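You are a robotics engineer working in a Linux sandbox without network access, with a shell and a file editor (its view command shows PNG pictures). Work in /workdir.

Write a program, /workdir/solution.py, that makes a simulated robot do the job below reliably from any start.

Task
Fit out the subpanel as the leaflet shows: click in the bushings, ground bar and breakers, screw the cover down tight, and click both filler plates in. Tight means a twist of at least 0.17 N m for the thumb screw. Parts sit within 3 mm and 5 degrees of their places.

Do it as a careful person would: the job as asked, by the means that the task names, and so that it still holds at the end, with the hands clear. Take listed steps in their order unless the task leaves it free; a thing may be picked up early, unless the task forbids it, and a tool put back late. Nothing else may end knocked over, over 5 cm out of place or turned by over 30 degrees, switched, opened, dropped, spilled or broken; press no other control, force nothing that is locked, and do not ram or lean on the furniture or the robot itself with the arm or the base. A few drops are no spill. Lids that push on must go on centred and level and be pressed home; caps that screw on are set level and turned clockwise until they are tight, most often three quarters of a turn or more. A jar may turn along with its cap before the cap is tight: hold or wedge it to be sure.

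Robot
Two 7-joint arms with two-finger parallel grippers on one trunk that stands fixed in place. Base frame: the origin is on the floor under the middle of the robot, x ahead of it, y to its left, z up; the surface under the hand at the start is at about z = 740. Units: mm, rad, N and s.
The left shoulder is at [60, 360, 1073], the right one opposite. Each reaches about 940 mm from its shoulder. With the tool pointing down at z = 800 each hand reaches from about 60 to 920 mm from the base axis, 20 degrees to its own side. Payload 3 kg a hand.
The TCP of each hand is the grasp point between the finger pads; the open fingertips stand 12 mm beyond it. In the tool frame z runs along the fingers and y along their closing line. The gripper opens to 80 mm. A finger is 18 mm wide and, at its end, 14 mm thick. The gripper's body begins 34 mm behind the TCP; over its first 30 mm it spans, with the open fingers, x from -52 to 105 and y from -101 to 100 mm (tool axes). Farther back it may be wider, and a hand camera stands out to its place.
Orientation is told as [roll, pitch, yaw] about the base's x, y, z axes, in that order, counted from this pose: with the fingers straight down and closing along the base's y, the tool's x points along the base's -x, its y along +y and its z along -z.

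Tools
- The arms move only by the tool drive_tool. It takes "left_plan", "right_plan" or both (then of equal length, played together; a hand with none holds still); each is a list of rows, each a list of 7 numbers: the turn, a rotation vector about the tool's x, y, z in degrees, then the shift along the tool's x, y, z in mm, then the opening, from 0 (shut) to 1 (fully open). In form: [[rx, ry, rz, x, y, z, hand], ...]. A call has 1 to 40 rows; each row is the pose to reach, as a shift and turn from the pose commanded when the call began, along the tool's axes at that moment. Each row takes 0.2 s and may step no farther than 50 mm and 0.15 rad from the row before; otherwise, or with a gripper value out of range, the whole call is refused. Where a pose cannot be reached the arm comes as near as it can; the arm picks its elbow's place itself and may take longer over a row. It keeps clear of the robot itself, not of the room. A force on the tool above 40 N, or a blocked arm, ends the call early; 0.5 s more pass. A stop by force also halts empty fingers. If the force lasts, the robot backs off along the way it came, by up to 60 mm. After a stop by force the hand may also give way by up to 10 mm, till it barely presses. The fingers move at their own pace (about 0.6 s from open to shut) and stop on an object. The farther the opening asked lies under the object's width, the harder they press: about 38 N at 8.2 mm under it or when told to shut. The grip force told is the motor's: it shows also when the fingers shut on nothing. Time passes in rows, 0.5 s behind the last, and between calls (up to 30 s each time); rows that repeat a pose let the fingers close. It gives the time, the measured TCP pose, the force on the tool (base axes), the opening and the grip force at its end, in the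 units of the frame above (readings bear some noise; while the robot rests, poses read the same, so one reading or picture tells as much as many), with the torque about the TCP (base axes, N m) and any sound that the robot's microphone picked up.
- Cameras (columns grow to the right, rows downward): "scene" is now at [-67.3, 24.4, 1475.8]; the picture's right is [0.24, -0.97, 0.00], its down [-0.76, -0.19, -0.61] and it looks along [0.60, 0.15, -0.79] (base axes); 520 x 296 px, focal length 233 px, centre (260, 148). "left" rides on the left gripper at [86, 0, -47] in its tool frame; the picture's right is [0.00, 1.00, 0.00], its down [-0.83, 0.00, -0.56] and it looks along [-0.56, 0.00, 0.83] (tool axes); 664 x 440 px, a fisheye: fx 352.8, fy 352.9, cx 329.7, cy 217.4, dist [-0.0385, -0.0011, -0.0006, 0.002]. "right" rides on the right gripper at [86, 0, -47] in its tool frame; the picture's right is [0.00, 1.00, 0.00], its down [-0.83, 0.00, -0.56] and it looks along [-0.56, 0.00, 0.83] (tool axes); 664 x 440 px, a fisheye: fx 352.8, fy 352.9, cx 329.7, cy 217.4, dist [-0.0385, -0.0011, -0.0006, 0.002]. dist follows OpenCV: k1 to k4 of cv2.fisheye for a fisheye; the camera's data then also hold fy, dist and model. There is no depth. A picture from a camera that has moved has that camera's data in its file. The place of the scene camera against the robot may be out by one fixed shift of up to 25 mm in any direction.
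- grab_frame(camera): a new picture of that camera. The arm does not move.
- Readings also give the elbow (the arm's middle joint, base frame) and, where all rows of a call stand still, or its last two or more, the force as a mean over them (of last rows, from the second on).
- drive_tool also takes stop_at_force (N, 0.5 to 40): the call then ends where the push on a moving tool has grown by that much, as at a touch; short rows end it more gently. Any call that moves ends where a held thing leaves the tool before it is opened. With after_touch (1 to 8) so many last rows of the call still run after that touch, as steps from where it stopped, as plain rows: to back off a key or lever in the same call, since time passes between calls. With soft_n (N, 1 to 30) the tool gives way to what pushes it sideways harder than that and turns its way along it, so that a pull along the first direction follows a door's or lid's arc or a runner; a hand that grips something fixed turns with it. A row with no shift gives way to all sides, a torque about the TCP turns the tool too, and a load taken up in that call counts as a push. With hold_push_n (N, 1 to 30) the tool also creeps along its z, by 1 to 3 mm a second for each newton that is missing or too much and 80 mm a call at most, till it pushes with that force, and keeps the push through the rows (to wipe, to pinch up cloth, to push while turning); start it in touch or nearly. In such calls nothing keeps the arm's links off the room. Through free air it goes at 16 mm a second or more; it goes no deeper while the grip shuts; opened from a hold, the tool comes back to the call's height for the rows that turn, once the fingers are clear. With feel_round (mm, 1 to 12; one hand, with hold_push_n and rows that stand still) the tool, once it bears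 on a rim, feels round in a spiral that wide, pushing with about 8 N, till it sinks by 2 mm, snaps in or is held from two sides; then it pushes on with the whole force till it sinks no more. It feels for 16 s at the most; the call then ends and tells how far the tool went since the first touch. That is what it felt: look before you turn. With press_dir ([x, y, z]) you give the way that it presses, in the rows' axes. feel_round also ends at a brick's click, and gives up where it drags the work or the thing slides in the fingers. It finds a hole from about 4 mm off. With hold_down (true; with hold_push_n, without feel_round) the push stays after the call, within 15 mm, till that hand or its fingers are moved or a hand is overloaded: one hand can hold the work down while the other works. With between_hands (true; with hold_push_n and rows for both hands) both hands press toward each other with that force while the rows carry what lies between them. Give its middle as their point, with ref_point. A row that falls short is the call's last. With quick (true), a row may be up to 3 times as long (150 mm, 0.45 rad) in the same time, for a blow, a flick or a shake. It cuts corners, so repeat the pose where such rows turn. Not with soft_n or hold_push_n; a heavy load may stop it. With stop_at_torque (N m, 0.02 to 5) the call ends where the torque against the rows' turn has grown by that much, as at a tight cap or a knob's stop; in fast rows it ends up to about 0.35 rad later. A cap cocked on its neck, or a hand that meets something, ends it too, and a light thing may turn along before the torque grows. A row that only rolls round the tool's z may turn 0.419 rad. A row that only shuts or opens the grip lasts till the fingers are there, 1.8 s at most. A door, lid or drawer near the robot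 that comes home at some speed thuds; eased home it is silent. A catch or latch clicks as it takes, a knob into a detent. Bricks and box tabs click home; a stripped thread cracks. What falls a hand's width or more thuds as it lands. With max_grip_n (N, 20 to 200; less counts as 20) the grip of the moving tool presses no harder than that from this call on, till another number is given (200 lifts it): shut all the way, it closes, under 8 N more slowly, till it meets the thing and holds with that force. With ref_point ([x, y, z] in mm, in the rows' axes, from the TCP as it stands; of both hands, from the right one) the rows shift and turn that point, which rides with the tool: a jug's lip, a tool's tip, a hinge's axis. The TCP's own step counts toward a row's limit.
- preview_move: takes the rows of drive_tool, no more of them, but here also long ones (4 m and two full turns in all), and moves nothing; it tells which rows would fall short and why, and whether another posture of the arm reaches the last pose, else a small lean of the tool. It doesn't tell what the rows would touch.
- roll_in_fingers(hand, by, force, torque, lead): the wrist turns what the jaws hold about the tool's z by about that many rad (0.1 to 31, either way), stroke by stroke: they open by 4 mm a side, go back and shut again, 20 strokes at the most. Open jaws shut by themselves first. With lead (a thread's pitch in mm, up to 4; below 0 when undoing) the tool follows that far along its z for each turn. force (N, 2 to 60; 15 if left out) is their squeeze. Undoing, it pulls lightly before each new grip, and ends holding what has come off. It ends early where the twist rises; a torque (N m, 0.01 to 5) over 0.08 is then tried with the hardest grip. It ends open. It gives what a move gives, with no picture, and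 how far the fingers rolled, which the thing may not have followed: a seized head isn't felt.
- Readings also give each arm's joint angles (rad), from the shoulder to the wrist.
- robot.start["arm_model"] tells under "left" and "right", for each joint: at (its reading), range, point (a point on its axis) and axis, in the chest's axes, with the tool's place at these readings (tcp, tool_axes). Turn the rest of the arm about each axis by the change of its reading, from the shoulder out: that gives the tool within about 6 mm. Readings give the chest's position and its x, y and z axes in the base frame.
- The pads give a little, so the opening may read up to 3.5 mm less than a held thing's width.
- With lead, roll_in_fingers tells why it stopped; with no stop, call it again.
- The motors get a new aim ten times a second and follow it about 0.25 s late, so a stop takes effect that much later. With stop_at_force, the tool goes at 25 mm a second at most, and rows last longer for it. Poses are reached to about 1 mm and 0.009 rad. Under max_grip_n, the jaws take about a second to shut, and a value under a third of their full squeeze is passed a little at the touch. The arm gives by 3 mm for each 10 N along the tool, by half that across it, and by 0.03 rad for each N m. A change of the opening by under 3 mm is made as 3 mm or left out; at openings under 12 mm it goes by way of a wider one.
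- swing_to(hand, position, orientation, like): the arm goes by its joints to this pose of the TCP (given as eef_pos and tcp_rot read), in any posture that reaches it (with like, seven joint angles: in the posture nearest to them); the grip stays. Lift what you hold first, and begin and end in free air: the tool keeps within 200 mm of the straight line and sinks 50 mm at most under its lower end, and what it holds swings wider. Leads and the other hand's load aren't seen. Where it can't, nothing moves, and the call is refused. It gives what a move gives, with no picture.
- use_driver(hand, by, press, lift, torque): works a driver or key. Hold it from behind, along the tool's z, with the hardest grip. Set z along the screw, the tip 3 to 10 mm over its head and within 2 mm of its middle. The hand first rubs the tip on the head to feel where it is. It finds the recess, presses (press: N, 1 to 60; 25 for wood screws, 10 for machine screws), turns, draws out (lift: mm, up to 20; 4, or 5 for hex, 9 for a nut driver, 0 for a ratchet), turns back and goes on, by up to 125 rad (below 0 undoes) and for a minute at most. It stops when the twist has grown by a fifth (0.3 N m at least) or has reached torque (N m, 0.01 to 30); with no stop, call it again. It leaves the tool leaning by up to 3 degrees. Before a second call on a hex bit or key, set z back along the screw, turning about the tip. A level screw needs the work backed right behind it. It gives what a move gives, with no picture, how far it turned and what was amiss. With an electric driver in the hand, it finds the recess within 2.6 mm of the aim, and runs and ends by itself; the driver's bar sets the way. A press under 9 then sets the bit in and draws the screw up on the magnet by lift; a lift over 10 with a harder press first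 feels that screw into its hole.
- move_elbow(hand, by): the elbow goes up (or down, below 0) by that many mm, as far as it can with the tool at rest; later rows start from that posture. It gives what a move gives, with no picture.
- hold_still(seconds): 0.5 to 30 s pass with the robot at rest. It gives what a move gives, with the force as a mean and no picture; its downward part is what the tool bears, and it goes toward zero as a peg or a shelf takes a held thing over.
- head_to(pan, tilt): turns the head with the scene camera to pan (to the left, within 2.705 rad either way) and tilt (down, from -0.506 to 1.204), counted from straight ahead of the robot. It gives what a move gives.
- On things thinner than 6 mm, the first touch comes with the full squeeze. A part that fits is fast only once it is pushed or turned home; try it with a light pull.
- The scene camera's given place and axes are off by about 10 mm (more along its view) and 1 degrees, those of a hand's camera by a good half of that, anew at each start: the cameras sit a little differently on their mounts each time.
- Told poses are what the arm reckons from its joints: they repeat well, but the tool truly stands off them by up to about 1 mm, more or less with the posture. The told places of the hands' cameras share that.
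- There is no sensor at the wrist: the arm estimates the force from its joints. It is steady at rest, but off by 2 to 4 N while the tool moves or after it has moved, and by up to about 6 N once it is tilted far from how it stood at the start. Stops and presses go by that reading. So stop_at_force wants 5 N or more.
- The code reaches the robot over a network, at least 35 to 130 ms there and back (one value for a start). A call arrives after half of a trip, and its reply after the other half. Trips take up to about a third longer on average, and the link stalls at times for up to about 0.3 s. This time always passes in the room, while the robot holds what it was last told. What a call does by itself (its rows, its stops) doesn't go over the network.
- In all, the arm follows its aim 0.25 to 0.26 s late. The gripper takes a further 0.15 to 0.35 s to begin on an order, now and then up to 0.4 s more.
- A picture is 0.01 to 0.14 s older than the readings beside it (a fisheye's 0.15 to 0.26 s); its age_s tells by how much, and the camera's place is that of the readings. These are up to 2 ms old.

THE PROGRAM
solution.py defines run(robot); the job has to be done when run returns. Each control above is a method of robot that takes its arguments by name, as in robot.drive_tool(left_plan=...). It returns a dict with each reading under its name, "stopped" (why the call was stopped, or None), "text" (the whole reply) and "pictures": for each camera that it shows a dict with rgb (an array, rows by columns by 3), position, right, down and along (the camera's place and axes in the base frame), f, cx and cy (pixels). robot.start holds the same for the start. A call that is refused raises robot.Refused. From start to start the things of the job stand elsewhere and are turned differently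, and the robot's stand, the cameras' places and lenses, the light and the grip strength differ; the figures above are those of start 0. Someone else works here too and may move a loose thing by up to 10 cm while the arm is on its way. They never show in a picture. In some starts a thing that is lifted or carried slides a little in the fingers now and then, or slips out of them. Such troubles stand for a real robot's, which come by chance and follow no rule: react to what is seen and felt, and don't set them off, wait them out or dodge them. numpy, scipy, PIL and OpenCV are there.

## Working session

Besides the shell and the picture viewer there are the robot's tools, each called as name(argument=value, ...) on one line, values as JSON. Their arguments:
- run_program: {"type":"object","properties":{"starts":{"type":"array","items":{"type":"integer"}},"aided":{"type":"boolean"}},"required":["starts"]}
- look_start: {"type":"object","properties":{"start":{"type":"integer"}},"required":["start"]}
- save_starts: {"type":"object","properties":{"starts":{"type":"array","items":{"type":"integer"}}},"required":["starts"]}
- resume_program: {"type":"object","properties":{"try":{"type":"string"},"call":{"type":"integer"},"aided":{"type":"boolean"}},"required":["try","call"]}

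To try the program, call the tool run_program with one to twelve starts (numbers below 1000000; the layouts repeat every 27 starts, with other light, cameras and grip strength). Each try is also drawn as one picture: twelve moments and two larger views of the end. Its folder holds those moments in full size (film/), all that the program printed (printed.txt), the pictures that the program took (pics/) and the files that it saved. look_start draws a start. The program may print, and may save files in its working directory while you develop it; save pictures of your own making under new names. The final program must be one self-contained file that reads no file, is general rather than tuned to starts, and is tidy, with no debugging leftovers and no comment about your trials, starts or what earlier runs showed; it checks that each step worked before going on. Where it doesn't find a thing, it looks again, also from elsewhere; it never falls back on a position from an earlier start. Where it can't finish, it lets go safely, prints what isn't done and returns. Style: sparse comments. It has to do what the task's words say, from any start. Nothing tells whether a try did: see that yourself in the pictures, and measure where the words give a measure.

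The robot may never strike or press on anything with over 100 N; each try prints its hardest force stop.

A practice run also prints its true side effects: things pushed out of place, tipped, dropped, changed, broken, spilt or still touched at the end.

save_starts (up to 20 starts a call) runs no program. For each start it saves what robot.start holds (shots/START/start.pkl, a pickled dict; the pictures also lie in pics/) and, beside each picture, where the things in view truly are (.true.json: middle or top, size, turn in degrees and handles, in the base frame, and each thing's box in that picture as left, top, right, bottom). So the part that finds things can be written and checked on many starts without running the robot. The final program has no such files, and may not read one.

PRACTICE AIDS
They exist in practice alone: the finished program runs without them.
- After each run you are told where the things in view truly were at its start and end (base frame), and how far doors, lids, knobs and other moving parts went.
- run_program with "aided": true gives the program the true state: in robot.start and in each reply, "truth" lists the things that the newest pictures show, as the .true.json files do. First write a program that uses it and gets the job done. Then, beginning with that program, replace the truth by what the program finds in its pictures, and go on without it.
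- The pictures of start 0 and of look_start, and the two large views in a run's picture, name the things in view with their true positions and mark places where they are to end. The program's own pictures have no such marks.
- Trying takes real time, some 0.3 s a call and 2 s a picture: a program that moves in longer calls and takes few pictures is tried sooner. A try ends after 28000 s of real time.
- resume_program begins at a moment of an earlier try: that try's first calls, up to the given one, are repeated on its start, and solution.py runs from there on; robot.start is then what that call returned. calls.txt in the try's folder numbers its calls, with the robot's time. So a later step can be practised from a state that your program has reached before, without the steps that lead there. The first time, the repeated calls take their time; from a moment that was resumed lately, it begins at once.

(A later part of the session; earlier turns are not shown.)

View /workdir/runs/042_start141/film.png

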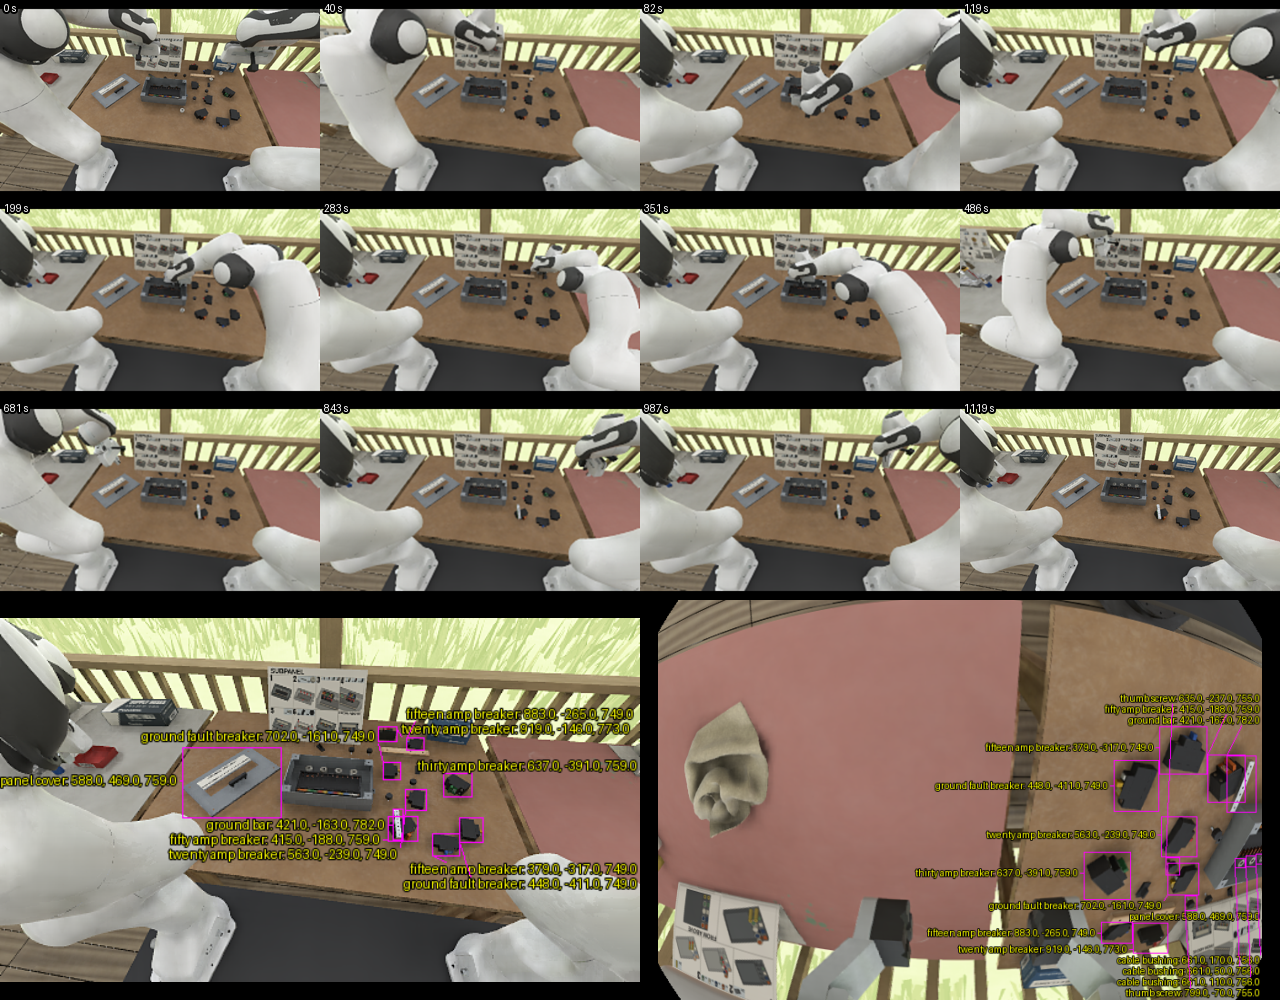

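View /workdir/runs/042_start142/film.png

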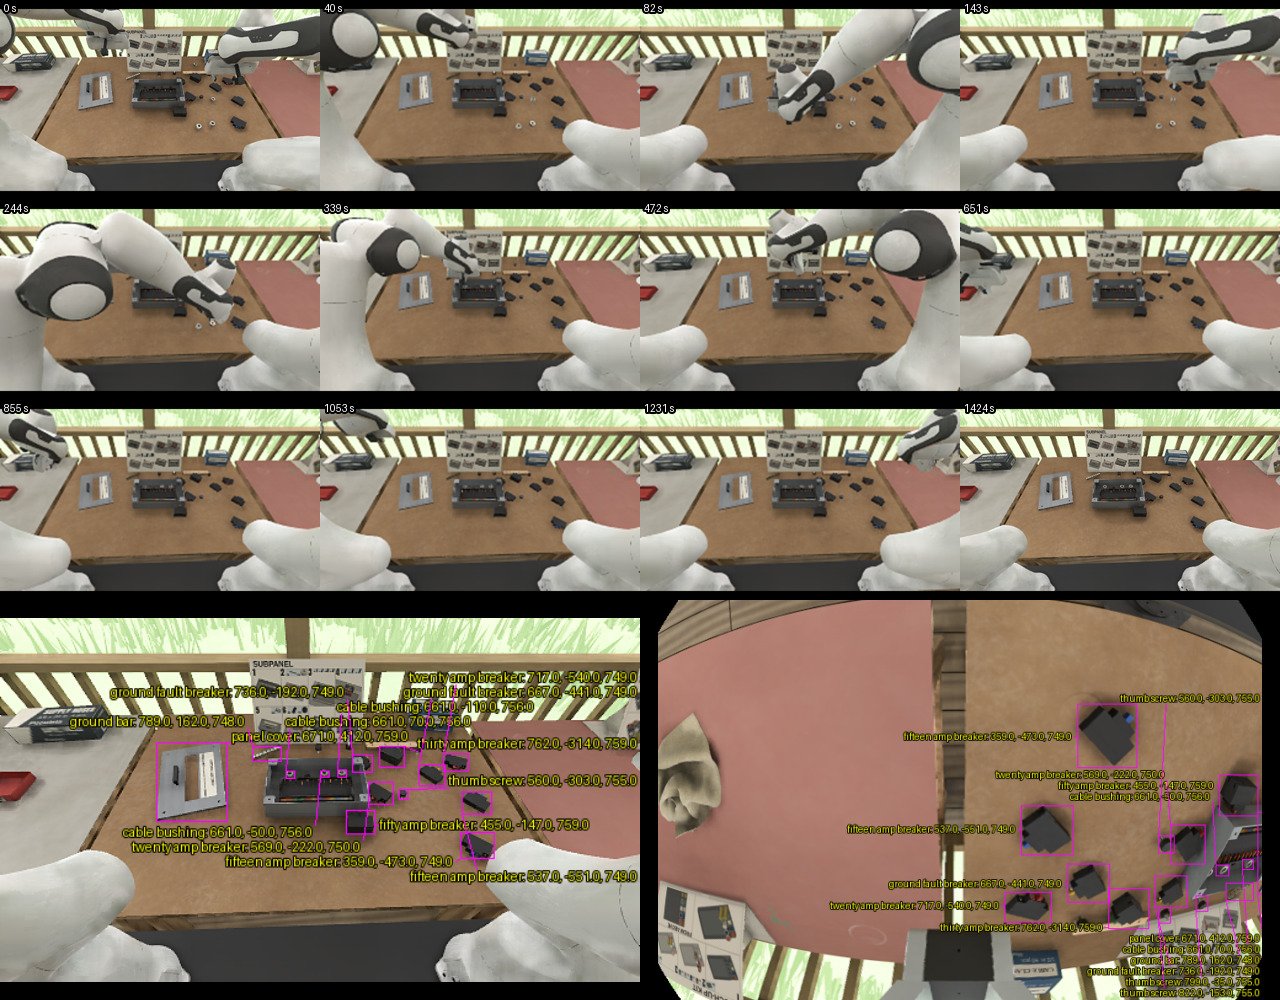

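```bash
cd /workdir && wc -l src/*.py && cat src/g_job.py | sed -n 1,420p
```

```text
   165 src/a_core.py
   221 src/b_models.py
   589 src/c_vision.py
   124 src/d_arm.py
   193 src/e_scene.py
   727 src/f_plan.py
   571 src/g_job.py
  2590 total


# ---------------------------------------------------------------- the job

def view_pose(x, y, height, heading, slant):
    """The tool pose that has the hand's camera at this place, looking that far off the vertical."""
    return (shift(x, y, TABLE_Z + height) @ turn(Z, heading * DEG) @ turn(Y, (34.2 - slant) * DEG) @ pose(DOWN)
            @ shift(-CAMERA[:3, 3]))


CALIBRATION = {
    side: [(370 - 86 * np.cos(a * DEG), y - 86 * np.sin(a * DEG), 167, a, 34.2) for a in (-90, 0, 90, 180)]
    + [(370 + 50 * np.cos(a * DEG), y + 50 * np.sin(a * DEG), 240, a, 0) for a in (135, 45, -45, -135)]
    for side, y in (("left", 100), ("right", 30))}
OVERVIEW = {
    "left": [(570, 100, 330, -90, 5), (780, 80, 410, 180, 5), (820, 300, 410, 180, 0), (800, 520, 400, 180, 10),
             (600, 330, 330, 90, 10), (600, 620, 330, -90, 10), (330, 560, 330, 0, 20), (330, 320, 330, 0, 25)],
    "right": [(330, -80, 330, 30, 20), (570, -100, 330, 90, 10), (790, -90, 410, 180, 5), (850, -280, 410, 180, -5),
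              (830, -500, 400, 180, 10), (600, -330, 330, -90, 5), (600, -580, 330, 90, 20), (330, -320, 330, 0, 25),
              (330, -560, 330, 20, 20)],
}
IN_THE_PADS = [1, 3, 5]     # a held thing can only turn about the closing line and slide along the pads


# How each part goes in: the height over its seat at which it is still free, the height under which it has
# entered, the places to try in the box's frame, and how far to feel round from each.
Entry = collections.namedtuple("Entry", "free entered offsets spiral")
ENTRIES = {
    BUSHING: Entry(12, 3.8, [(0, 0), (0, -2)], 4),
    BAR: Entry(15, 6.5, [(0, 0), (1.4, 0), (-1.4, 0), (0, -1.5), (2.8, -0.7), (-2.8, -0.7),
                         (1.4, -1.5), (-1.4, -1.5)], 0),
    NARROW: Entry(18, 3.0, [(1.2, 0), (2.5, 0)], 3),
    WIDE: Entry(18, 3.0, [(0.8, 0), (2.5, 0)], 3),
    COVER: Entry(18, 2.0, [(0, 0), (-1, 1), (-1, -1)], 3),
    SCREW: Entry(15, 4.0, [(0, 0), (1, 1)], 4),
    FILLER: Entry(12, 3.0, [(0, 0), (1, 0)], 3),
}
# Where fingertips press each part home, and their gap. On a breaker one finger bears, clear of its controls.
TOPS = {
    BUSHING: (shift(0, 0, 23) @ turn(Z, np.pi / 2), 0),
    BAR: (shift(0, 2, 16) @ turn(Z, np.pi / 2), 0),
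    NARROW: (shift(0, 9, 55.5), 31),
    WIDE: (shift(0, 9, 55.5), 31),
    FILLER: (shift(0, 0, 22.3), 0),
}
PATIENCE = 40       # steps in which one more part has to be fitted; troubles and searches count for more


class Job:
    def __init__(self, robot):
        self.robot, self.scene, self.groups, self.ear = robot, Scene(), seats(), Ear()
        self.arms = [Arm(robot, side, self.ear) for side in ("left", "right")]
        self.mishaps = (Trouble, robot.Refused, ValueError)
        self.attempt = None     # the stop that is being tried
        self.banned = []        # sides and tool poses that have led to trouble
        self.unsure = []        # places to look at again
        self.searches = 0
        self.given_up = 0       # catches that would not take again

    def filled(self):
        return [seat for group in self.groups for seat in group if seat.done]

    def other(self, arm):
        return next(a for a in self.arms if a is not arm)

    def planner(self):
        return Planner(self.scene, self.arms, next((a.thing for a in self.arms if a.thing), None), banned=self.banned)

    # ------------------------------------------------------------ getting about

    def swing(self, arm, T, q):
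        """Takes an arm to a pose and posture; where a swing is refused, it goes a part of the way straight."""
        def tool_at(posture):
            return arm.kinematics.forward(posture[None])[0][0]

        for _ in range(7):
            way = self.planner().way(arm, q)
            if way is None:
                break
            try:
                for via in way:
                    arm.swing(T if via is way[-1] else tool_at(via), via)
            except self.robot.Refused:
                part = tool_at(arm.q + (via - arm.q) * min(1, 0.4 / np.abs(via - arm.q).max()))
                if not arm.go(part, 25) or apart(arm.T, part)[0] > 25:
                    break
            if np.all(np.array(apart(arm.T, T)) < (12, 0.1)):
                return
        raise Trouble(f"the {arm.side} arm finds no clear way")

    def park(self, arm):
        T = shift(300, 680 * arm.sign, 1080) @ pose(DOWN)
        if apart(arm.T, T)[0] > 30:
            self.swing(arm, T, arm.kinematics.solve(T)[0][0])

    def travel(self, arm, T, q):
        if np.any(np.array(apart(arm.T, T)) > (3, 0.03)):
            self.park(self.other(arm))
            self.swing(arm, T, q)

    def approach(self, stop):
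        self.attempt = stop
        self.travel(stop.arm, stop.before, stop.q)

    def clear_off(self, arm):
        """Lifts a hand, with whatever it holds, well over the work."""
        height = np.clip(TABLE_Z + 170 - arm.T[2, 3], 0, HOVER)
        if height > 5 and self.draw_back(arm, min(25, height) * Z):
            arm.rise(height - min(25, height), 25)

    def draw_back(self, arm, way):
        """Takes the hand off the work, edging toward the box's middle if it catches there."""
        goal, inward = shift(way) @ arm.T, unit((self.scene.box.middle - arm.T[:3, 3]) * (1, 1, 0))
        for k in range(4):
            if arm.go(shift(2 * k * inward) @ goal, 6, stop_at_force=12 + 4 * k):
                return True
            arm.go(shift(2 * inward - Z) @ arm.T)
        return False

    # ------------------------------------------------------------ looking

    def pictures_from(self, arm, places):
        views = []
        for T, q in places:
            try:
                self.travel(arm, T, q)
            except Trouble:
                continue
            views.append(arm.look())
        return views

    def survey(self):
        """Pictures of the whole table; the first round also shows how the cameras sit."""
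        views = []
        for arm in self.arms:
            fresh = not arm.mount.any()
            poses = np.array([view_pose(*place) for place in CALIBRATION[arm.side] * fresh + OVERVIEW[arm.side]])
            postures, found = arm.kinematics.solve(poses)
            mine = self.pictures_from(arm, zip(poses[found], postures[found]))
            if fresh:
                arm.calibrate(mine)
            views += mine
        if not self.scene.box and not self.scene.find_large(views):
            raise Trouble("the box or its cover is not to be seen")
        self.scene.find_parts(views)
        for place in self.scene.doubtful(views)[:6]:
            if self.scene.lacking():
                self.look_round(place)

    def views_round(self, target):
        planner, views = Planner(self.scene, self.arms), []
        start = 2.4 * self.searches
        for arm in sorted(self.arms, key=lambda a: -a.sign * (target[1] - 20)):
            for radius, height in ((100, 270), (200, 330)):
                for a in start + np.arange(5) * 0.4 * np.pi:
                    eye = target + (radius * np.cos(a), radius * np.sin(a), height)
                    found = len(views) < 5 and planner.viewpoint(arm, eye, target)
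                    views += self.pictures_from(arm, [found] if found else [])
            if len(views) >= 3:
                break
        return views

    def look_round(self, place):
        """Looks at a place from several sides and brings the scene up to date there."""
        views = self.views_round(np.r_[place[:2], TABLE_Z])
        if views:
            self.scene.find_parts(views, place)
        self.note("look", None, None, self.scene.lacking(), shift(place))

    def search(self):
        self.searches += 1
        self.survey()

    # ------------------------------------------------------------ handling

    def grip(self, thing, stop, goal):
        arm = stop.arm
        error = inv(arm.T) @ goal
        arm.set_fingers(0)
        if not arm.holds(stop.width):
            self.note("miss", None, None, arm.gap, error)
            arm.set_fingers(stop.opening)
            raise Trouble(f"the {arm.side} hand did not get hold of the {thing.name}")
        slid = np.zeros(6)
        slid[IN_THE_PADS] = np.r_[rotvec(error), error[:3, 3]][IN_THE_PADS]
        arm.thing, arm.hold, arm.width, arm.dangling = thing, twist(slid) @ stop.hold, stop.width, False

    def release(self, arm, opening):
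        arm.thing.T = arm.T @ arm.hold
        arm.thing = None
        arm.set_fingers(opening)

    def go_down_to(self, thing, stop):
        """Brings the fingers down beside a thing, by a last look from over it. Returns the tool's pose, or
        None if the look calls for a new plan."""
        arm, planned, name = stop.arm, thing.T, thing.name
        self.approach(stop)
        arm.opening = stop.opening
        arm.go(stop.before)
        seen = self.scene.confirm(thing, [arm.look()])
        if seen is False:
            raise Trouble(f"the {name} is not where it was")
        self.note("pick", thing, thing.T, thing.share, inv(planned) @ thing.T)
        upright_and_round = thing.shape.round and abs(planned[2, 2]) > 0.9 and thing.T[2, 2] * planned[2, 2] > 0
        goal = (shift((thing.T - planned)[:3, 3]) if upright_and_round else thing.T @ inv(planned)) @ stop.T
        if thing.name != name or np.any(np.array(apart(goal, stop.T)) > (3.5, 0.08)):
            return None
        arm.go(raised(goal, 85), 25)
        if not arm.lower(goal) and (stop.end is None or apart(arm.T, goal)[0] > 6):
            self.note("met", None, None, arm.force, inv(goal) @ arm.T)
            raise Trouble(f"the {arm.side} hand met something on its way to the {name}")
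        return goal

    def pick(self, thing, stop):
        goal = self.go_down_to(thing, stop)
        if goal is None:
            return False
        self.grip(thing, stop, goal)
        self.scene.loose.remove(thing)
        stop.arm.rise(15, 5)
        stop.arm.rise(HOVER - 15, 25)
        if stop.arm.stopped:
            raise Trouble(f"the {thing.name} caught on something")
        return True

    def push(self, thing, stop):
        arm, way = stop.arm, (stop.end - stop.T)[:3, 3]
        if self.go_down_to(thing, stop) is None:
            return
        self.unsure.append(thing.middle + way)
        self.scene.loose.remove(thing)
        if arm.stopped:
            arm.rise(1.5)
        arm.go(shift(way) @ arm.T, 5, stop_at_force=10)
        self.note("pushed", None, None, arm.stopped, inv(stop.end) @ arm.T)
        arm.go(shift(-4 * unit(way)) @ arm.T)
        self.clear_off(arm)

    def put_down(self, stop):
        arm, thing = stop.arm, stop.arm.thing
        self.approach(stop)
        if arm.T[2, 3] > stop.T[2, 3] + 85:
            arm.go(raised(stop.T, 85), 25)
        if arm.T[2, 3] > stop.T[2, 3] + 14 and not arm.lower(raised(stop.T, 14)):
            if arm.T[2, 3] > stop.T[2, 3] + 30 and not arm.dangling or not arm.stopped:
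                raise Trouble(f"the {thing.name} met something on its way down")
        else:
            arm.rise(-16, 1.5, stop_at_force=5)
        self.note("down", None, None, arm.T[2, 3] - stop.T[2, 3], inv(stop.T) @ arm.T)
        self.release(arm, stop.opening)
        thing.T = thing.shape.settled(stop.T @ stop.hold, TABLE_Z)
        self.scene.loose.append(thing)
        if arm.T[2, 3] > stop.T[2, 3] + 5:
            self.unsure.append(thing.middle)
        arm.rise(30, 8)
        arm.rise(HOVER - 30)

    def pass_over(self, give, take):
        giver, taker, thing = give.arm, take.arm, give.arm.thing
        self.attempt = give
        self.travel(giver, give.T, give.q)
        giver.settle(give.T)
        self.swing(taker, take.before, take.q)
        taker.opening = take.opening
        goal = giver.T @ giver.hold @ inv(take.hold)
        try:
            taker.settle(goal @ shift(0, 0, -45))
            if not taker.lower(goal):
                raise Trouble("the hands met in passing")
            self.grip(thing, take, goal)
        except Trouble:
            taker.go(take.before, 15)
            self.park(taker)
            raise
        self.release(giver, give.opening)
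        giver.step(shift(0, 0, -25), 8)
        giver.step(shift(0, 0, -75))
        self.park(giver)
        taker.step(shift(0, 0, -30), 10)

    # ------------------------------------------------------------ fitting

    def enter(self, arm, goal):
        """Feels the held part into its seat. Those that are gripped deep enough are clicked in at once."""
        shape, axes = arm.thing.shape, self.scene.box.T[:3, :2]
        entry = ENTRIES[shape]
        beside = shift(axes @ (3 if shape in (NARROW, WIDE) else 0, 0)) @ goal
        arm.go(raised(beside, 80), 25)
        if not arm.lower(raised(beside, entry.free + 4)) and arm.T[2, 3] - goal[2, 3] > entry.free + 12:
            return False
        for offset in entry.offsets:
            arm.settle(shift(*(axes @ offset)[:2], max(entry.free, arm.T[2, 3] - goal[2, 3] - 2)) @ goal)
            arm.feel(arm.T[2, 3] - goal[2, 3] + 4)
            self.note("feel", arm.thing, None, arm.T[2, 3] - goal[2, 3], shift((arm.T - goal)[:3, 3] @ self.scene.box.T[:3, :3]))
            for _ in range(2 * bool(entry.spiral)):
                if arm.T[2, 3] - goal[2, 3] > entry.entered and not self.ear.clicked:
                    arm.feel_round(entry.spiral)
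                    self.note("round", arm.thing, None, arm.T[2, 3] - goal[2, 3], shift((arm.T - goal)[:3, 3] @ self.scene.box.T[:3, :3]))
            height = arm.T[2, 3] - goal[2, 3]
            if shape in (NARROW, WIDE, FILLER):
                if height < 13 and self.press(arm) and arm.T[2, 3] - goal[2, 3] < 10:
                    return True
            elif height < entry.entered:
                return shape is not SCREW or height > -1.5
            arm.go(raised(arm.T, max(goal[2, 3] + entry.free - arm.T[2, 3], 0) + 5), 5)
        return False

    def press(self, arm):
        """Pushes down, harder and harder, till something clicks. Returns whether it did."""
        for force in (12, 20, 28, 36):
            arm.rise(-force / 2.2 - 3, 1.5, stop_at_force=force)
            self.note("press", None, None, (force, self.ear.clicked), arm.T)
            if self.ear.clicked:
                break
        return self.ear.clicked

    def install(self, stop):
        arm, thing, seat = stop.arm, stop.arm.thing, stop.seat
        self.approach(stop)
        self.ear.clicked = False
        if not self.enter(arm, stop.T):
            raise Trouble(f"the {thing.name} does not go into {seat.place}")
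        arm.rise(1.5)
        self.release(arm, stop.width + (3.5 if seat.shape is BUSHING else 6))
        felt = (thing.T - self.scene.box.T @ seat.home)[:3, 3] * (1, 1, 0) * (seat.shape is SCREW)
        thing.T = shift(felt) @ self.scene.box.T @ seat.home
        seat.tries, seat.thing, seat.done = 0, thing, self.ear.clicked and seat.shape in (NARROW, WIDE, FILLER, BUSHING)
        self.scene.fitted.append(thing)
        self.draw_back(arm, -30 * arm.T[:3, 2] if seat.shape is BAR else 30 * Z)
        if seat.done or seat.shape in (BAR, SCREW):
            self.clear_off(arm)

    def touch(self, T, gap=0):
        """Lets the fingertips down on a place, closing along its y. Returns the arm and the height it feels."""
        stop = self.planner().above(np.array([T @ from_above(0, flip=flip) for flip in (0, 1)]))
        if not stop:
            raise Trouble("no hand reaches a part to press it")
        arm = stop.arm
        if np.abs(stop.q - arm.q).max() > 0.7 or np.linalg.norm((arm.T - stop.T)[:2, 3]) > 25:
            for each in self.arms:
                self.clear_off(each)
            self.approach(stop)
        arm.go(raised(stop.T, 50), 25)
        arm.set_fingers(gap)
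        self.ear.clicked = False
        if arm.lower(raised(stop.T, 12)):
            arm.feel(18)
        self.note("touch", None, None, arm.T[2, 3] - stop.T[2, 3], arm.T)
        return arm, arm.T[2, 3] - stop.T[2, 3]

    def press_home(self, seat):
        """Presses on a part in its seat. Returns whether it clicked, or else lies as low as it should."""
        place, gap = TOPS[seat.shape]
        arm, height = self.touch(seat.thing.T @ place, gap)
        top = arm.T[2, 3] - height
        if -3 < height < 9:
            self.press(arm)
        home = abs(arm.T[2, 3] - top) < (3 if self.ear.clicked or seat.done else 1)
        self.draw_back(arm, 25 * Z)
        self.clear_off(arm)
        return home

    def lies_flat(self, seat):
        for x, y in ((-120, -75), (-120, 75), (120, 75), (120, -75)):
            arm, height = self.touch(seat.thing.T @ shift(x, y, 10))
            self.clear_off(arm)
            if abs(height) > 3:
                return False
        return True

    def straddle(self, thing, poses, opening, rolling=False):
        """Lets open fingers down round a fitted thing, in one of these poses. Returns the arm."""
        stop = self.planner().above(thing.T @ np.array(poses), rolling)
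        if not stop:
            raise Trouble(f"no hand reaches the {thing.name}")
        arm = stop.arm
        self.approach(stop)
        arm.opening = opening
        arm.go(raised(stop.T, 45), 25)
        arm.settle(raised(stop.T, 22))
        if not arm.lower(stop.T):
            self.clear_off(arm)
            raise Trouble(f"the fingers met the {thing.name}")
        return arm

    def centre_cover(self):
        """Slides the cover to the ends of its play and halfway back; off centre, it would make the filler
        plates bear on the last breaker."""
        cover = next(seat.thing for seat in self.filled() if seat.shape is COVER)
        arm = self.straddle(cover, [T for T, _ in FITTING[COVER]], 23)
        arm.set_fingers(0)
        for way, back in ((-cover.T[:3, 1], 0.55), (-cover.T[:3, 0], 0.8)):
            for _ in range(2):
                arm.go(shift(5 * way) @ arm.T, 0.5, stop_at_force=6)
                self.note("end", None, None, arm.stopped is not None, inv(cover.T) @ arm.T @ pose(DOWN))
            end = arm.T[:3, 3] @ way
            for _ in range(14):
                if end - arm.T[:3, 3] @ way < back:
                    arm.go(shift(-0.3 * way) @ arm.T)
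            self.note("middle", None, None, arm.force @ cover.T[:3, :3], inv(cover.T) @ arm.T @ pose(DOWN))
        arm.set_fingers(23)
        self.draw_back(arm, 25 * Z)
        self.clear_off(arm)

    def screw_down(self, seat):
        """Turns a screw that stands in its hole till it is tight. Returns whether it is."""
        if not any(each.shape is SCREW for each in self.filled()):
            self.centre_cover()
        arm = self.straddle(seat.thing, SCREW.alike @ from_above(27), 38, rolling=True)
        for _ in range(4):
            arm.read(self.robot.roll_in_fingers(hand=arm.side, by=20, torque=0.22, lead=1.0))
            if arm.stopped:
                break
        tight = "torque" in (arm.stopped or "")
        self.note("roll", None, None, arm.stopped, arm.T)
        arm.set_fingers(0)
        tight &= arm.holds(24)
        arm.send([turn(Z, 0.03 * k) for k in range(1, 16)], stop_at_torque=0.35)
        self.note("twist", None, None, (arm.stopped, arm.gap, [l for l in arm.text.splitlines() if arm.side + "_wrist_torque" in l]), arm.T)
        arm.set_fingers(38)
```

```bash
cd /workdir && cat src/g_job.py | sed -n '421,900p'
```

```text
        self.clear_off(arm)
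        return tight

    def finish(self, seat):
        """Makes a part fast that has been set into its seat; one that won't is loose again."""
        seat.done = {SCREW: self.screw_down, COVER: self.lies_flat}.get(seat.shape, self.press_home)(seat)
        seat.tries = 0 if seat.done else seat.tries + 1
        if seat.tries > 1:
            thing, seat.thing = seat.thing, None
            self.scene.fitted.remove(thing)
            self.unsure.append(thing.middle)
        if not seat.done:
            raise Trouble(f"the {seat.name} is not fast in {seat.place}")

    def unlatched(self):
        """How many of the parts that click in are not held by their catches just now."""
        return sum(seat.shape in TOPS for seat in self.filled()) - self.ear.caught - self.given_up

    def press_again(self):
        """Presses the parts in reach, beginning where a catch has let go, till every catch holds again."""
        covered = any(seat.shape is COVER for seat in self.filled())
        in_reach = [seat for seat in self.filled()
                    if seat.shape in (NARROW, WIDE, FILLER) or seat.shape in TOPS and not covered]
        waiting, heard = [], self.ear.last_pop
        for _ in range(3 * len(in_reach) + 6):
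            if self.unlatched() <= 0:
                return
            if not waiting or heard is not self.ear.last_pop:
                heard = self.ear.last_pop
                place = self.scene.fitted[-1].middle if heard is None else heard
                waiting = sorted(in_reach, key=lambda seat: np.linalg.norm((seat.thing.middle - place)[:2]))
            self.finish(waiting.pop(0))
        self.given_up += max(self.unlatched(), 0)

    # ------------------------------------------------------------ the order of work

    def advance(self, group):
        """Takes one part a step on its way into one of a group's free seats."""
        for banned, margin in ((self.banned, 1.0), (self.banned, 0.4), ([], 1.0), ([], 0.4)):
            choice = choose(self.scene, self.arms, group, banned, margin)
            if choice:
                self.banned = banned
                break
        else:
            self.unsure += [t.middle for t in self.scene.loose if t.name == group[0].name][:1]
            raise Trouble(f"no hand can get at a {group[0].name}")
        thing, stop, hindered = choice
        arm = stop.arm
        self.unsure.append(thing.middle)
        picked = self.pick(thing, stop) if stop.end is None else self.push(thing, stop)
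        self.unsure.pop(0)
        if not picked:
            return
        planner = self.planner()
        if hindered:
            stop = planner.to_table(arm, arm.hold, arm.width, away=hindered.middle)
        else:
            stop = planner.onward(arm, arm.hold, arm.width, group)
        if isinstance(stop, tuple):
            self.pass_over(*stop)
            arm = self.other(arm)
            stop = planner.onward(arm, arm.hold, arm.width, group, passed=True)
        if not stop:
            raise Trouble(f"there is nowhere to take the {thing.name}")
        (self.install if stop.seat else self.put_down)(stop)

    def mend(self):
        """Empties the hands and looks again wherever things may have moved."""
        for arm in self.arms:
            if arm.thing:
                stop = self.planner().nearest_place(arm)
                if not stop or stop.before is not arm.T:
                    self.clear_off(arm)
                stop = stop or self.planner().to_table(arm, arm.hold, arm.width)
                if not stop:
                    raise Trouble(f"there is nowhere to set the {arm.thing.name} down")
                self.put_down(stop)
                self.scene.loose.pop()
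                self.unsure.append(stop.T[:3, 3])
        while self.unsure:
            for arm in self.arms:
                self.clear_off(arm)
            place = self.unsure[-1]
            self.unsure = [p for p in self.unsure if np.linalg.norm((p - place)[:2]) > 70]
            self.look_round(place)

    def step(self):
        """Does the next thing that the job needs. Returns False when there is nothing left to do."""
        self.attempt = None
        self.mend()
        group = next(([s for s in group if not s.done] for group in self.groups if not all(s.done for s in group)), [])
        started = [seat for seat in group if seat.thing]
        if not self.scene.box:
            self.survey()
        elif started:
            self.finish(started[0])
        elif self.unlatched() > 0:
            self.press_again()
        elif not group:
            return False
        elif group[0].name in self.scene.lacking() and (
                self.searches < 2 or all(t.name != group[0].name for t in self.scene.loose)):
            self.search()
        else:
            self.advance(group)
        return True

    def run(self):
        best, patience = 0, PATIENCE
        while patience > 0:
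            try:
                searches = self.searches
                if not self.step():
                    break
                patience -= 1 + 7 * (self.searches - searches)
            except Lost as lost:
                print(lost)
                lost.arm.take_stock()
                self.unsure.append(lost.arm.T[:3, 3])
                patience -= 1
            except self.mishaps as trouble:
                print(trouble)
                if self.attempt:
                    self.banned = self.banned[-9:] + [(self.attempt.arm.side, self.attempt.T)]
                patience -= 3
            if len(self.filled()) > best:
                best, patience, self.searches, self.banned = best + 1, PATIENCE, 0, []
        self.withdraw()
        for seat in itertools.chain(*self.groups):
            if not seat.done:
                print(f"not done: {seat.name} in {seat.place}")
        if self.unlatched() + self.given_up > 0:
            print("not done: a part has come out of its catch and did not click back in")

    def withdraw(self):
        """Lets go of everything and takes the hands clear."""
        self.unsure = []
        for arm in self.arms * 2:
            try:
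                if arm.thing:
                    self.mend()
                self.clear_off(arm)
                self.park(arm)
            except Lost:
                arm.thing = None
            except self.mishaps as trouble:
                print(trouble)


def run(robot):
    Job(robot).run()
```

```bash
cd /workdir && cat src/d_arm.py src/e_scene.py
```

```text
# ---------------------------------------------------------------- arms

class Lost(Trouble):
    """What a hand held has slipped out of it."""

    def __init__(self, arm):
        super().__init__(f"the {arm.thing.name} slipped out of the {arm.side} hand")
        self.arm = arm


class Ear:
    """Keeps count of the catches that hold: each snaps as it takes and pops as it lets go."""

    def __init__(self):
        self.clicked, self.caught, self.last_pop = False, 0, None

    def listen(self, reply, place):
        sounds = " ".join(line for line in reply.get("text", "").splitlines() if "heard" in line)
        self.clicked |= "snap" in sounds
        self.caught += sounds.count("snap") - sounds.count("pop")
        if "pop" in sounds:
            self.last_pop = place


class Arm:
    """One arm with its latest readings. Moves are reckoned from the measured pose."""

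    def __init__(self, robot, side, ear):
        self.robot, self.side, self.sign, self.ear = robot, side, 1 if side == "left" else -1, ear
        chest = pose(np.array(robot.start["chest axes"]).T, robot.start["chest position"])
        self.kinematics = Kinematics(robot.start["arm_model"][side], chest)
        self.mount, self.offset, self.gains, self.opening = np.zeros(6), np.zeros(3), np.ones(3), 80.0
        self.thing, self.hold, self.width, self.dangling = None, None, 0.0, False
        self.read(robot.start)

    def read(self, reply):
        def value(name):
            return np.array(reply[f"{self.side}_{name}"], float)
        self.T = pose(Rotation.from_euler("xyz", value("tcp_rot")).as_matrix() @ DOWN, value("eef_pos"))
        self.q, self.gap, self.force = value("joint angles"), float(value("finger_gap")), value("wrist_force")
        self.stopped, self.text = reply.get("stopped"), reply.get("text", "")
        self.ear.listen(reply, self.T[:3, 3])
        if self.thing and self.opening == 0 and (not self.holds(self.width) or "left the tool" in self.text):
            raise Lost(self)

    def holds(self, width):
        return max(0.5 * width, width - 5) < self.gap < width + 2.5

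    def take_stock(self):
        """After a slip: lets the fingers finish closing, and keeps whatever still hangs in them."""
        thing, self.thing = self.thing, None
        self.read(self.robot.hold_still(seconds=1.0))
        if self.gap > 2:
            self.thing, self.width, self.dangling = thing, self.gap, True

    def send(self, rows, **options):
        """Plays poses given in the tool's present frame."""
        plan = [[*(rotvec(T) / DEG).tolist(), *T[:3, 3].tolist(), float(np.clip(self.opening / 80, 0, 1))]
                for T in rows]
        self.read(self.robot.drive_tool(**{f"{self.side}_plan": plan}, **options))

    def step(self, move, stride=40.0, **options):
        """A straight move given in the tool's frame; False if something stopped it."""
        vector = np.r_[rotvec(move), move[:3, 3]]
        count = int(np.ceil(max(np.linalg.norm(vector[3:]) / stride, np.linalg.norm(vector[:3]) / 0.12, 1)))
        self.send([twist(vector * (k + 1) / min(count, 40)) for k in range(min(count, 40))], **options)
        return not self.stopped

    def go(self, goal, stride=40.0, **options):
        return self.step(inv(self.T) @ goal, stride, **options)

    def rise(self, height, stride=40.0, **options):
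        return self.go(raised(self.T, height), stride, **options)

    def settle(self, goal):
        for _ in range(3):
            self.go(goal, 25)
            if np.all(np.array(apart(self.T, goal)) < (0.45, 0.005)):
                break

    def lower(self, goal):
        """Goes to a pose with care; False if it met something on the way."""
        for _ in range(2):
            if self.go(goal, 10, stop_at_force=8) or apart(self.T, goal)[0] < 2.5:
                return apart(self.T, goal)[0] < 4
        return False

    def feel(self, depth, force=7):
        """Goes down till it touches, and stays there with a light push. Returns whether it touched."""
        if self.rise(-depth, 1.5, stop_at_force=force):
            return False
        self.rise(-2.5)
        return True

    def feel_round(self, radius):
        self.send([np.eye(4)] * 2, hold_push_n=10, feel_round=radius, press_dir=(-self.T[2, :3]).tolist())

    def set_fingers(self, opening, **options):
        self.opening = opening
        self.send([np.eye(4)], **options)

    def swing(self, goal, q):
        angles = Rotation.from_matrix(goal[:3, :3] @ DOWN).as_euler("xyz")
        self.read(self.robot.swing_to(hand=self.side, position=goal[:3, 3].tolist(), orientation=angles.tolist(),
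                                      like=np.asarray(q).tolist()))

    def look(self):
        self.read(self.robot.hold_still(seconds=0.5))
        reply = self.robot.grab_frame(camera=self.side)
        self.ear.listen(reply, self.T[:3, 3])
        picture = reply["pictures"][self.side]
        picture = dict(picture, position=np.array(picture["position"]) - self.offset)
        return View(picture, self.T, self.gap, self.mount, self.gains)

    def calibrate(self, views):
        self.offset = np.mean([view.told[:3, 3] - (view.tool @ CAMERA)[:3, 3] for view in views], axis=0)
        self.gains = white_balance(views)
        for view in views:
            view.told[:3, 3] -= self.offset
            view.mount(np.zeros(6))
            view.balance(self.gains)
        self.mount = calibrate(views, Grid((200, -750), (1000, 850), 1.5))


# ---------------------------------------------------------------- the scene

class Relief:
    """Heights above the table, over a grid."""

    def __init__(self, grid, heights=None):
        self.grid = grid
        self.heights = np.zeros(grid.shape, np.float32) if heights is None else heights.astype(np.float32)

    def add(self, solids, T):
        for solid in solids:
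            corners = (apply(T, solid.corners)[:, :2] - self.grid.low) / self.grid.cell
            low = np.clip(np.floor(corners.min(0)).astype(int), 0, self.grid.shape)
            high = np.clip(np.ceil(corners.max(0)).astype(int) + 1, 0, self.grid.shape)
            window = np.s_[low[0]:high[0], low[1]:high[1]]
            xy = np.moveaxis(np.mgrid[window], 0, -1) * self.grid.cell + self.grid.low
            enter, leave = solid.span(apply(inv(T), np.insert(xy, 2, TABLE_Z, axis=2)), T[2, :3])
            self.heights[window] = np.maximum(self.heights[window], np.where(enter < leave, leave, 0))
        return self

    def with_things(self, things):
        for thing in things:
            self.add([s for s in thing.shape.body if s.look != "hole"], thing.T)
        return self

    def on(self, grid):
        rows, columns = (np.rint(np.arange(n) * grid.cell / self.grid.cell).astype(int).clip(0, m - 1)
                         for n, m in zip(grid.shape, self.grid.shape))
        return Relief(grid, self.heights[np.ix_(rows, columns)])

    def widened(self, margin, rise=0.7):
        n = 2 * int(np.ceil(margin / self.grid.cell)) + 1
        disc = np.hypot(*(np.indices((n, n)) - n // 2)) <= n / 2
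        heights = np.where(self.heights > 0, self.heights + rise * margin, 0).astype(np.float32)
        return Relief(self.grid, cv2.dilate(heights, disc.astype(np.uint8)))

    def clearance(self, points):
        """How far the lowest of each set of points stands above the relief."""
        return (points[..., 2] - TABLE_Z - self.grid.read(self.heights, points)).min(-1)

    def under(self, poses, points):
        """The clearance of the points in each of many poses."""
        parts = np.array_split(poses, len(poses) * len(points) // 200000 + 1)
        return np.concatenate([self.clearance(apply(part, points)) for part in parts])


FINE, TABLE, COARSE = (Grid((190, -760), (1100, 860), cell) for cell in (1, 2, 4))
HOLDER = slab(101, 18, (0, 20))


def find_holder(views):
    """The wooden screw holder, which differs from the table only in being lighter."""
    grid = Grid(TABLE.low, (1000, 640), 4)
    _, light = votes(views, grid.points(TABLE_Z + 20),
                     lambda view: (view.valid, view.looks["table"] & (view.image.sum(2) > 420)))
    cells = Grid((-120, -120), (120, 120), grid.cell).points(10)
    best, found = 0.45, None
    for yaw in np.arange(0, 180, 3) * DEG:
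        depth = HOLDER.depth(apply(turn(Z, -yaw), cells))
        inside, rim = depth < 0, (depth > 3) & (depth < 14)
        scores = cv2.filter2D(light.astype(np.float32), -1, np.float32(inside / inside.sum() - rim / rim.sum()))
        if scores.max() > best:
            best = scores.max()
            found = shift(*grid.place(*np.unravel_index(scores.argmax(), scores.shape)), TABLE_Z) @ turn(Z, yaw)
    return found


class Scene:
    """What stands where: the box, the loose things, those already fitted, and other obstacles."""

    def __init__(self):
        self.box, self.loose, self.fitted = None, [], []
        self.fixed = Relief(TABLE, np.clip(2 * (TABLE.points(0)[..., 0] - 790), 75, 280))
        self.open = np.ones(TABLE.shape, bool)

    @property
    def things(self):
        return [self.box] * bool(self.box) + self.fitted + self.loose

    def find_large(self, views):
        """Finds the box and the cover, and takes whatever else hides much of the table as an obstacle."""
        grid = Grid((230, -560), (950, 850), 5)
        found = detect(views, grid, [BOX, COVER], [], np.ones(grid.shape, bool))
        box, cover = (max((t for t in found if t.shape is shape), key=lambda t: t.share, default=None)
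                      for shape in (BOX, COVER))
        if not box or not cover:
            return False
        self.box, self.loose = box, [cover]
        taken = taken_by([cover], views)
        box.T = max((box.T, box.T @ turn(Z, np.pi)), key=lambda T: fit(BOX, T, views_of(taken, box), reaches=(2,))[1])
        polish(box, views, [cover])
        _, bare, dark = votes(views, TABLE.points(TABLE_Z),
                              lambda view: (view.valid, view.looks["table"], view.looks["dark"]))
        hidden = (bare < 0.3) & (Relief(TABLE).with_things(self.things).heights == 0)
        large = cv2.morphologyEx(np.pad(hidden, 20, mode="edge").astype(np.uint8), cv2.MORPH_OPEN, np.ones((55, 55)))
        large = large[20:-20, 20:-20] > 0
        large |= grow(large, 14) & grow(grow(hidden & (dark < 0.5), -3), 3)
        self.open = ~grow(large, 3) & (np.hypot(*(np.abs(TABLE.points(0)[..., :2]) - (60, 360)).T).T < 930)
        # The leaflet leans back from its front edge; other things at the back are no taller than a carton.
        front = cv2.morphologyEx(large.astype(np.uint8), cv2.MORPH_OPEN, np.ones((1, 150))) > 0
        behind = np.cumsum(large, axis=0) * TABLE.cell
        sloping = (front & (behind < 50)).any(0)
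        self.fixed = Relief(TABLE, large * np.clip(2 * behind + 12, np.where(sloping, 0, 95),
                                                   np.where(sloping, 280, 110)))
        holder = find_holder(views)
        if holder is not None:
            self.fixed.add([HOLDER], holder)
        return True

    def backed(self, views, things, look):
        """The views with the cover, and the open box, as ground for things of a look to stand out from."""
        covered = any(t.shape is COVER for t in self.fitted)
        for ground in things:
            if ground.shape is COVER or ground.shape is BOX and look == "pale" and not covered:
                views = [view.against(ground, things, look) for view in views]
        return views

    def confirm(self, thing, views, aside=False):
        """Fits a thing to new views. Returns whether they bear it out, or None if they hardly show it."""
        others = [t for t in self.things if t is not thing]
        if any(t.spans(thing.middle) for t in others if t.shape in (BOX, COVER)):
            views = self.backed(views, others, thing.shape.look)
        seen_in = views_of(taken_by(others, views), thing)
        if not seen_in:
            return None
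        T, share = fit(thing.shape, thing.T, seen_in, reaches=(6, 4, 2.5, 1.5))
        _, new, bare = agreement(thing.shape, T, seen_in)
        if share < 0.45 or new < 0.45 or bare > 0.13:
            return None if aside and bare < 0.1 else False
        thing.T, thing.share = T, max(share, 0.51)
        inspect(thing, seen_in)
        return True

    def find_parts(self, views, centre=None, radius=170):
        """Checks the loose things and looks for those that lack, everywhere or round a place."""
        low, high = np.array((210, -700)), np.array((1010, 700))
        if centre is not None:
            low, high = np.maximum(low, centre[:2] - radius), np.minimum(high, centre[:2] + radius)
        for thing in list(self.loose):
            if np.all((low < thing.middle[:2]) & (thing.middle[:2] < high)):
                aside = centre is not None and np.linalg.norm((thing.middle - centre)[:2]) > 110
                if thing.share <= 0.5 or self.confirm(thing, views, aside) is False:
                    self.loose.remove(thing)
        lacking = self.lacking()
        if COVER.name in lacking:
            grid = Grid(low - 100, high + 150, 5)
            self.loose += detect(views, grid, [COVER], self.things, np.ones(grid.shape, bool))[:1]
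        if lacking:
            grid = Grid(low, high, 2)
            self.loose += detect(views, grid, PARTS, self.things, TABLE.read(self.open, grid.points(0)))
        for name, count in NEEDED.items():
            alike = sorted((t for t in self.things if t.name == name), key=lambda t: (t in self.loose, -t.share))
            for thing in alike[count:]:
                thing.share = min(thing.share, 0.5)
        for shape in PARTS if centre is not None else ():
            if any(SHAPES[name] is shape for name in self.lacking()):
                self.find_stray(views, Grid(low, high, 3), shape)
        if not self.lacking():
            self.loose = [t for t in self.loose if t.share > 0.5]

    def find_stray(self, views, grid, shape):
        sure = [t for t in self.things if t.share > 0.5]
        stray = detect_stray(self.backed(views, sure, shape.look), grid, shape, sure,
                             TABLE.read(self.open, grid.points(0)), self.fixed.on(FINE).with_things(sure))
        if stray:
            rivals = [t for t in self.loose if t.share <= 0.5 and t.overlaps(stray)]
            if all(t.share < stray.share for t in rivals):
                self.loose = [t for t in self.loose if t not in rivals] + [stray]

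    def lacking(self):
        """The names of the parts that are neither fitted nor found."""
        have = collections.Counter(t.name for t in self.things if t.share > 0.5)
        return list((NEEDED - have).elements())

    def doubtful(self, views):
        """Places that want a closer look: poor fits, and table that no view has shown and no thing explains."""
        _, bare = votes(views, TABLE.points(TABLE_Z + 6), lambda view: (view.valid, view.looks["table"]))
        sure = [t for t in self.things if t.share > 0.5]
        explained = Relief(TABLE).with_things(sure).widened(2).heights > 0
        hidden = grow(grow((bare < 0.25) & grow(self.open, -8) & ~explained, -2), 2)
        hidden[:25], hidden[-50:], hidden[:, :60], hidden[:, -90:] = False, False, False, False
        labels, count = ndimage.label(hidden)
        blobs = sorted((TABLE.points(TABLE_Z)[labels == k + 1] for k in range(count)), key=len, reverse=True)
        return [t.middle for t in self.loose if t.share <= 0.5] + [b.mean(0) for b in blobs if len(b) > 25]


BREAKERS = [("orange", WIDE, (0, 1)), ("green", WIDE, (2, 3)), ("red", NARROW, (4,)), ("yellow", NARROW, (5,)),
            ("blue", NARROW, (6,)), ("red", NARROW, (7,)), ("yellow", NARROW, (8,)), ("blue", NARROW, (9,))]
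KIT = ([(f"{colour} {shape.name}", shape) for colour, shape, _ in BREAKERS]
       + [(shape.name, shape) for shape in [BUSHING, SCREW] * 4 + [BAR, COVER] + [FILLER] * 2])
SHAPES, NEEDED = dict(KIT), collections.Counter(name for name, _ in KIT)
```

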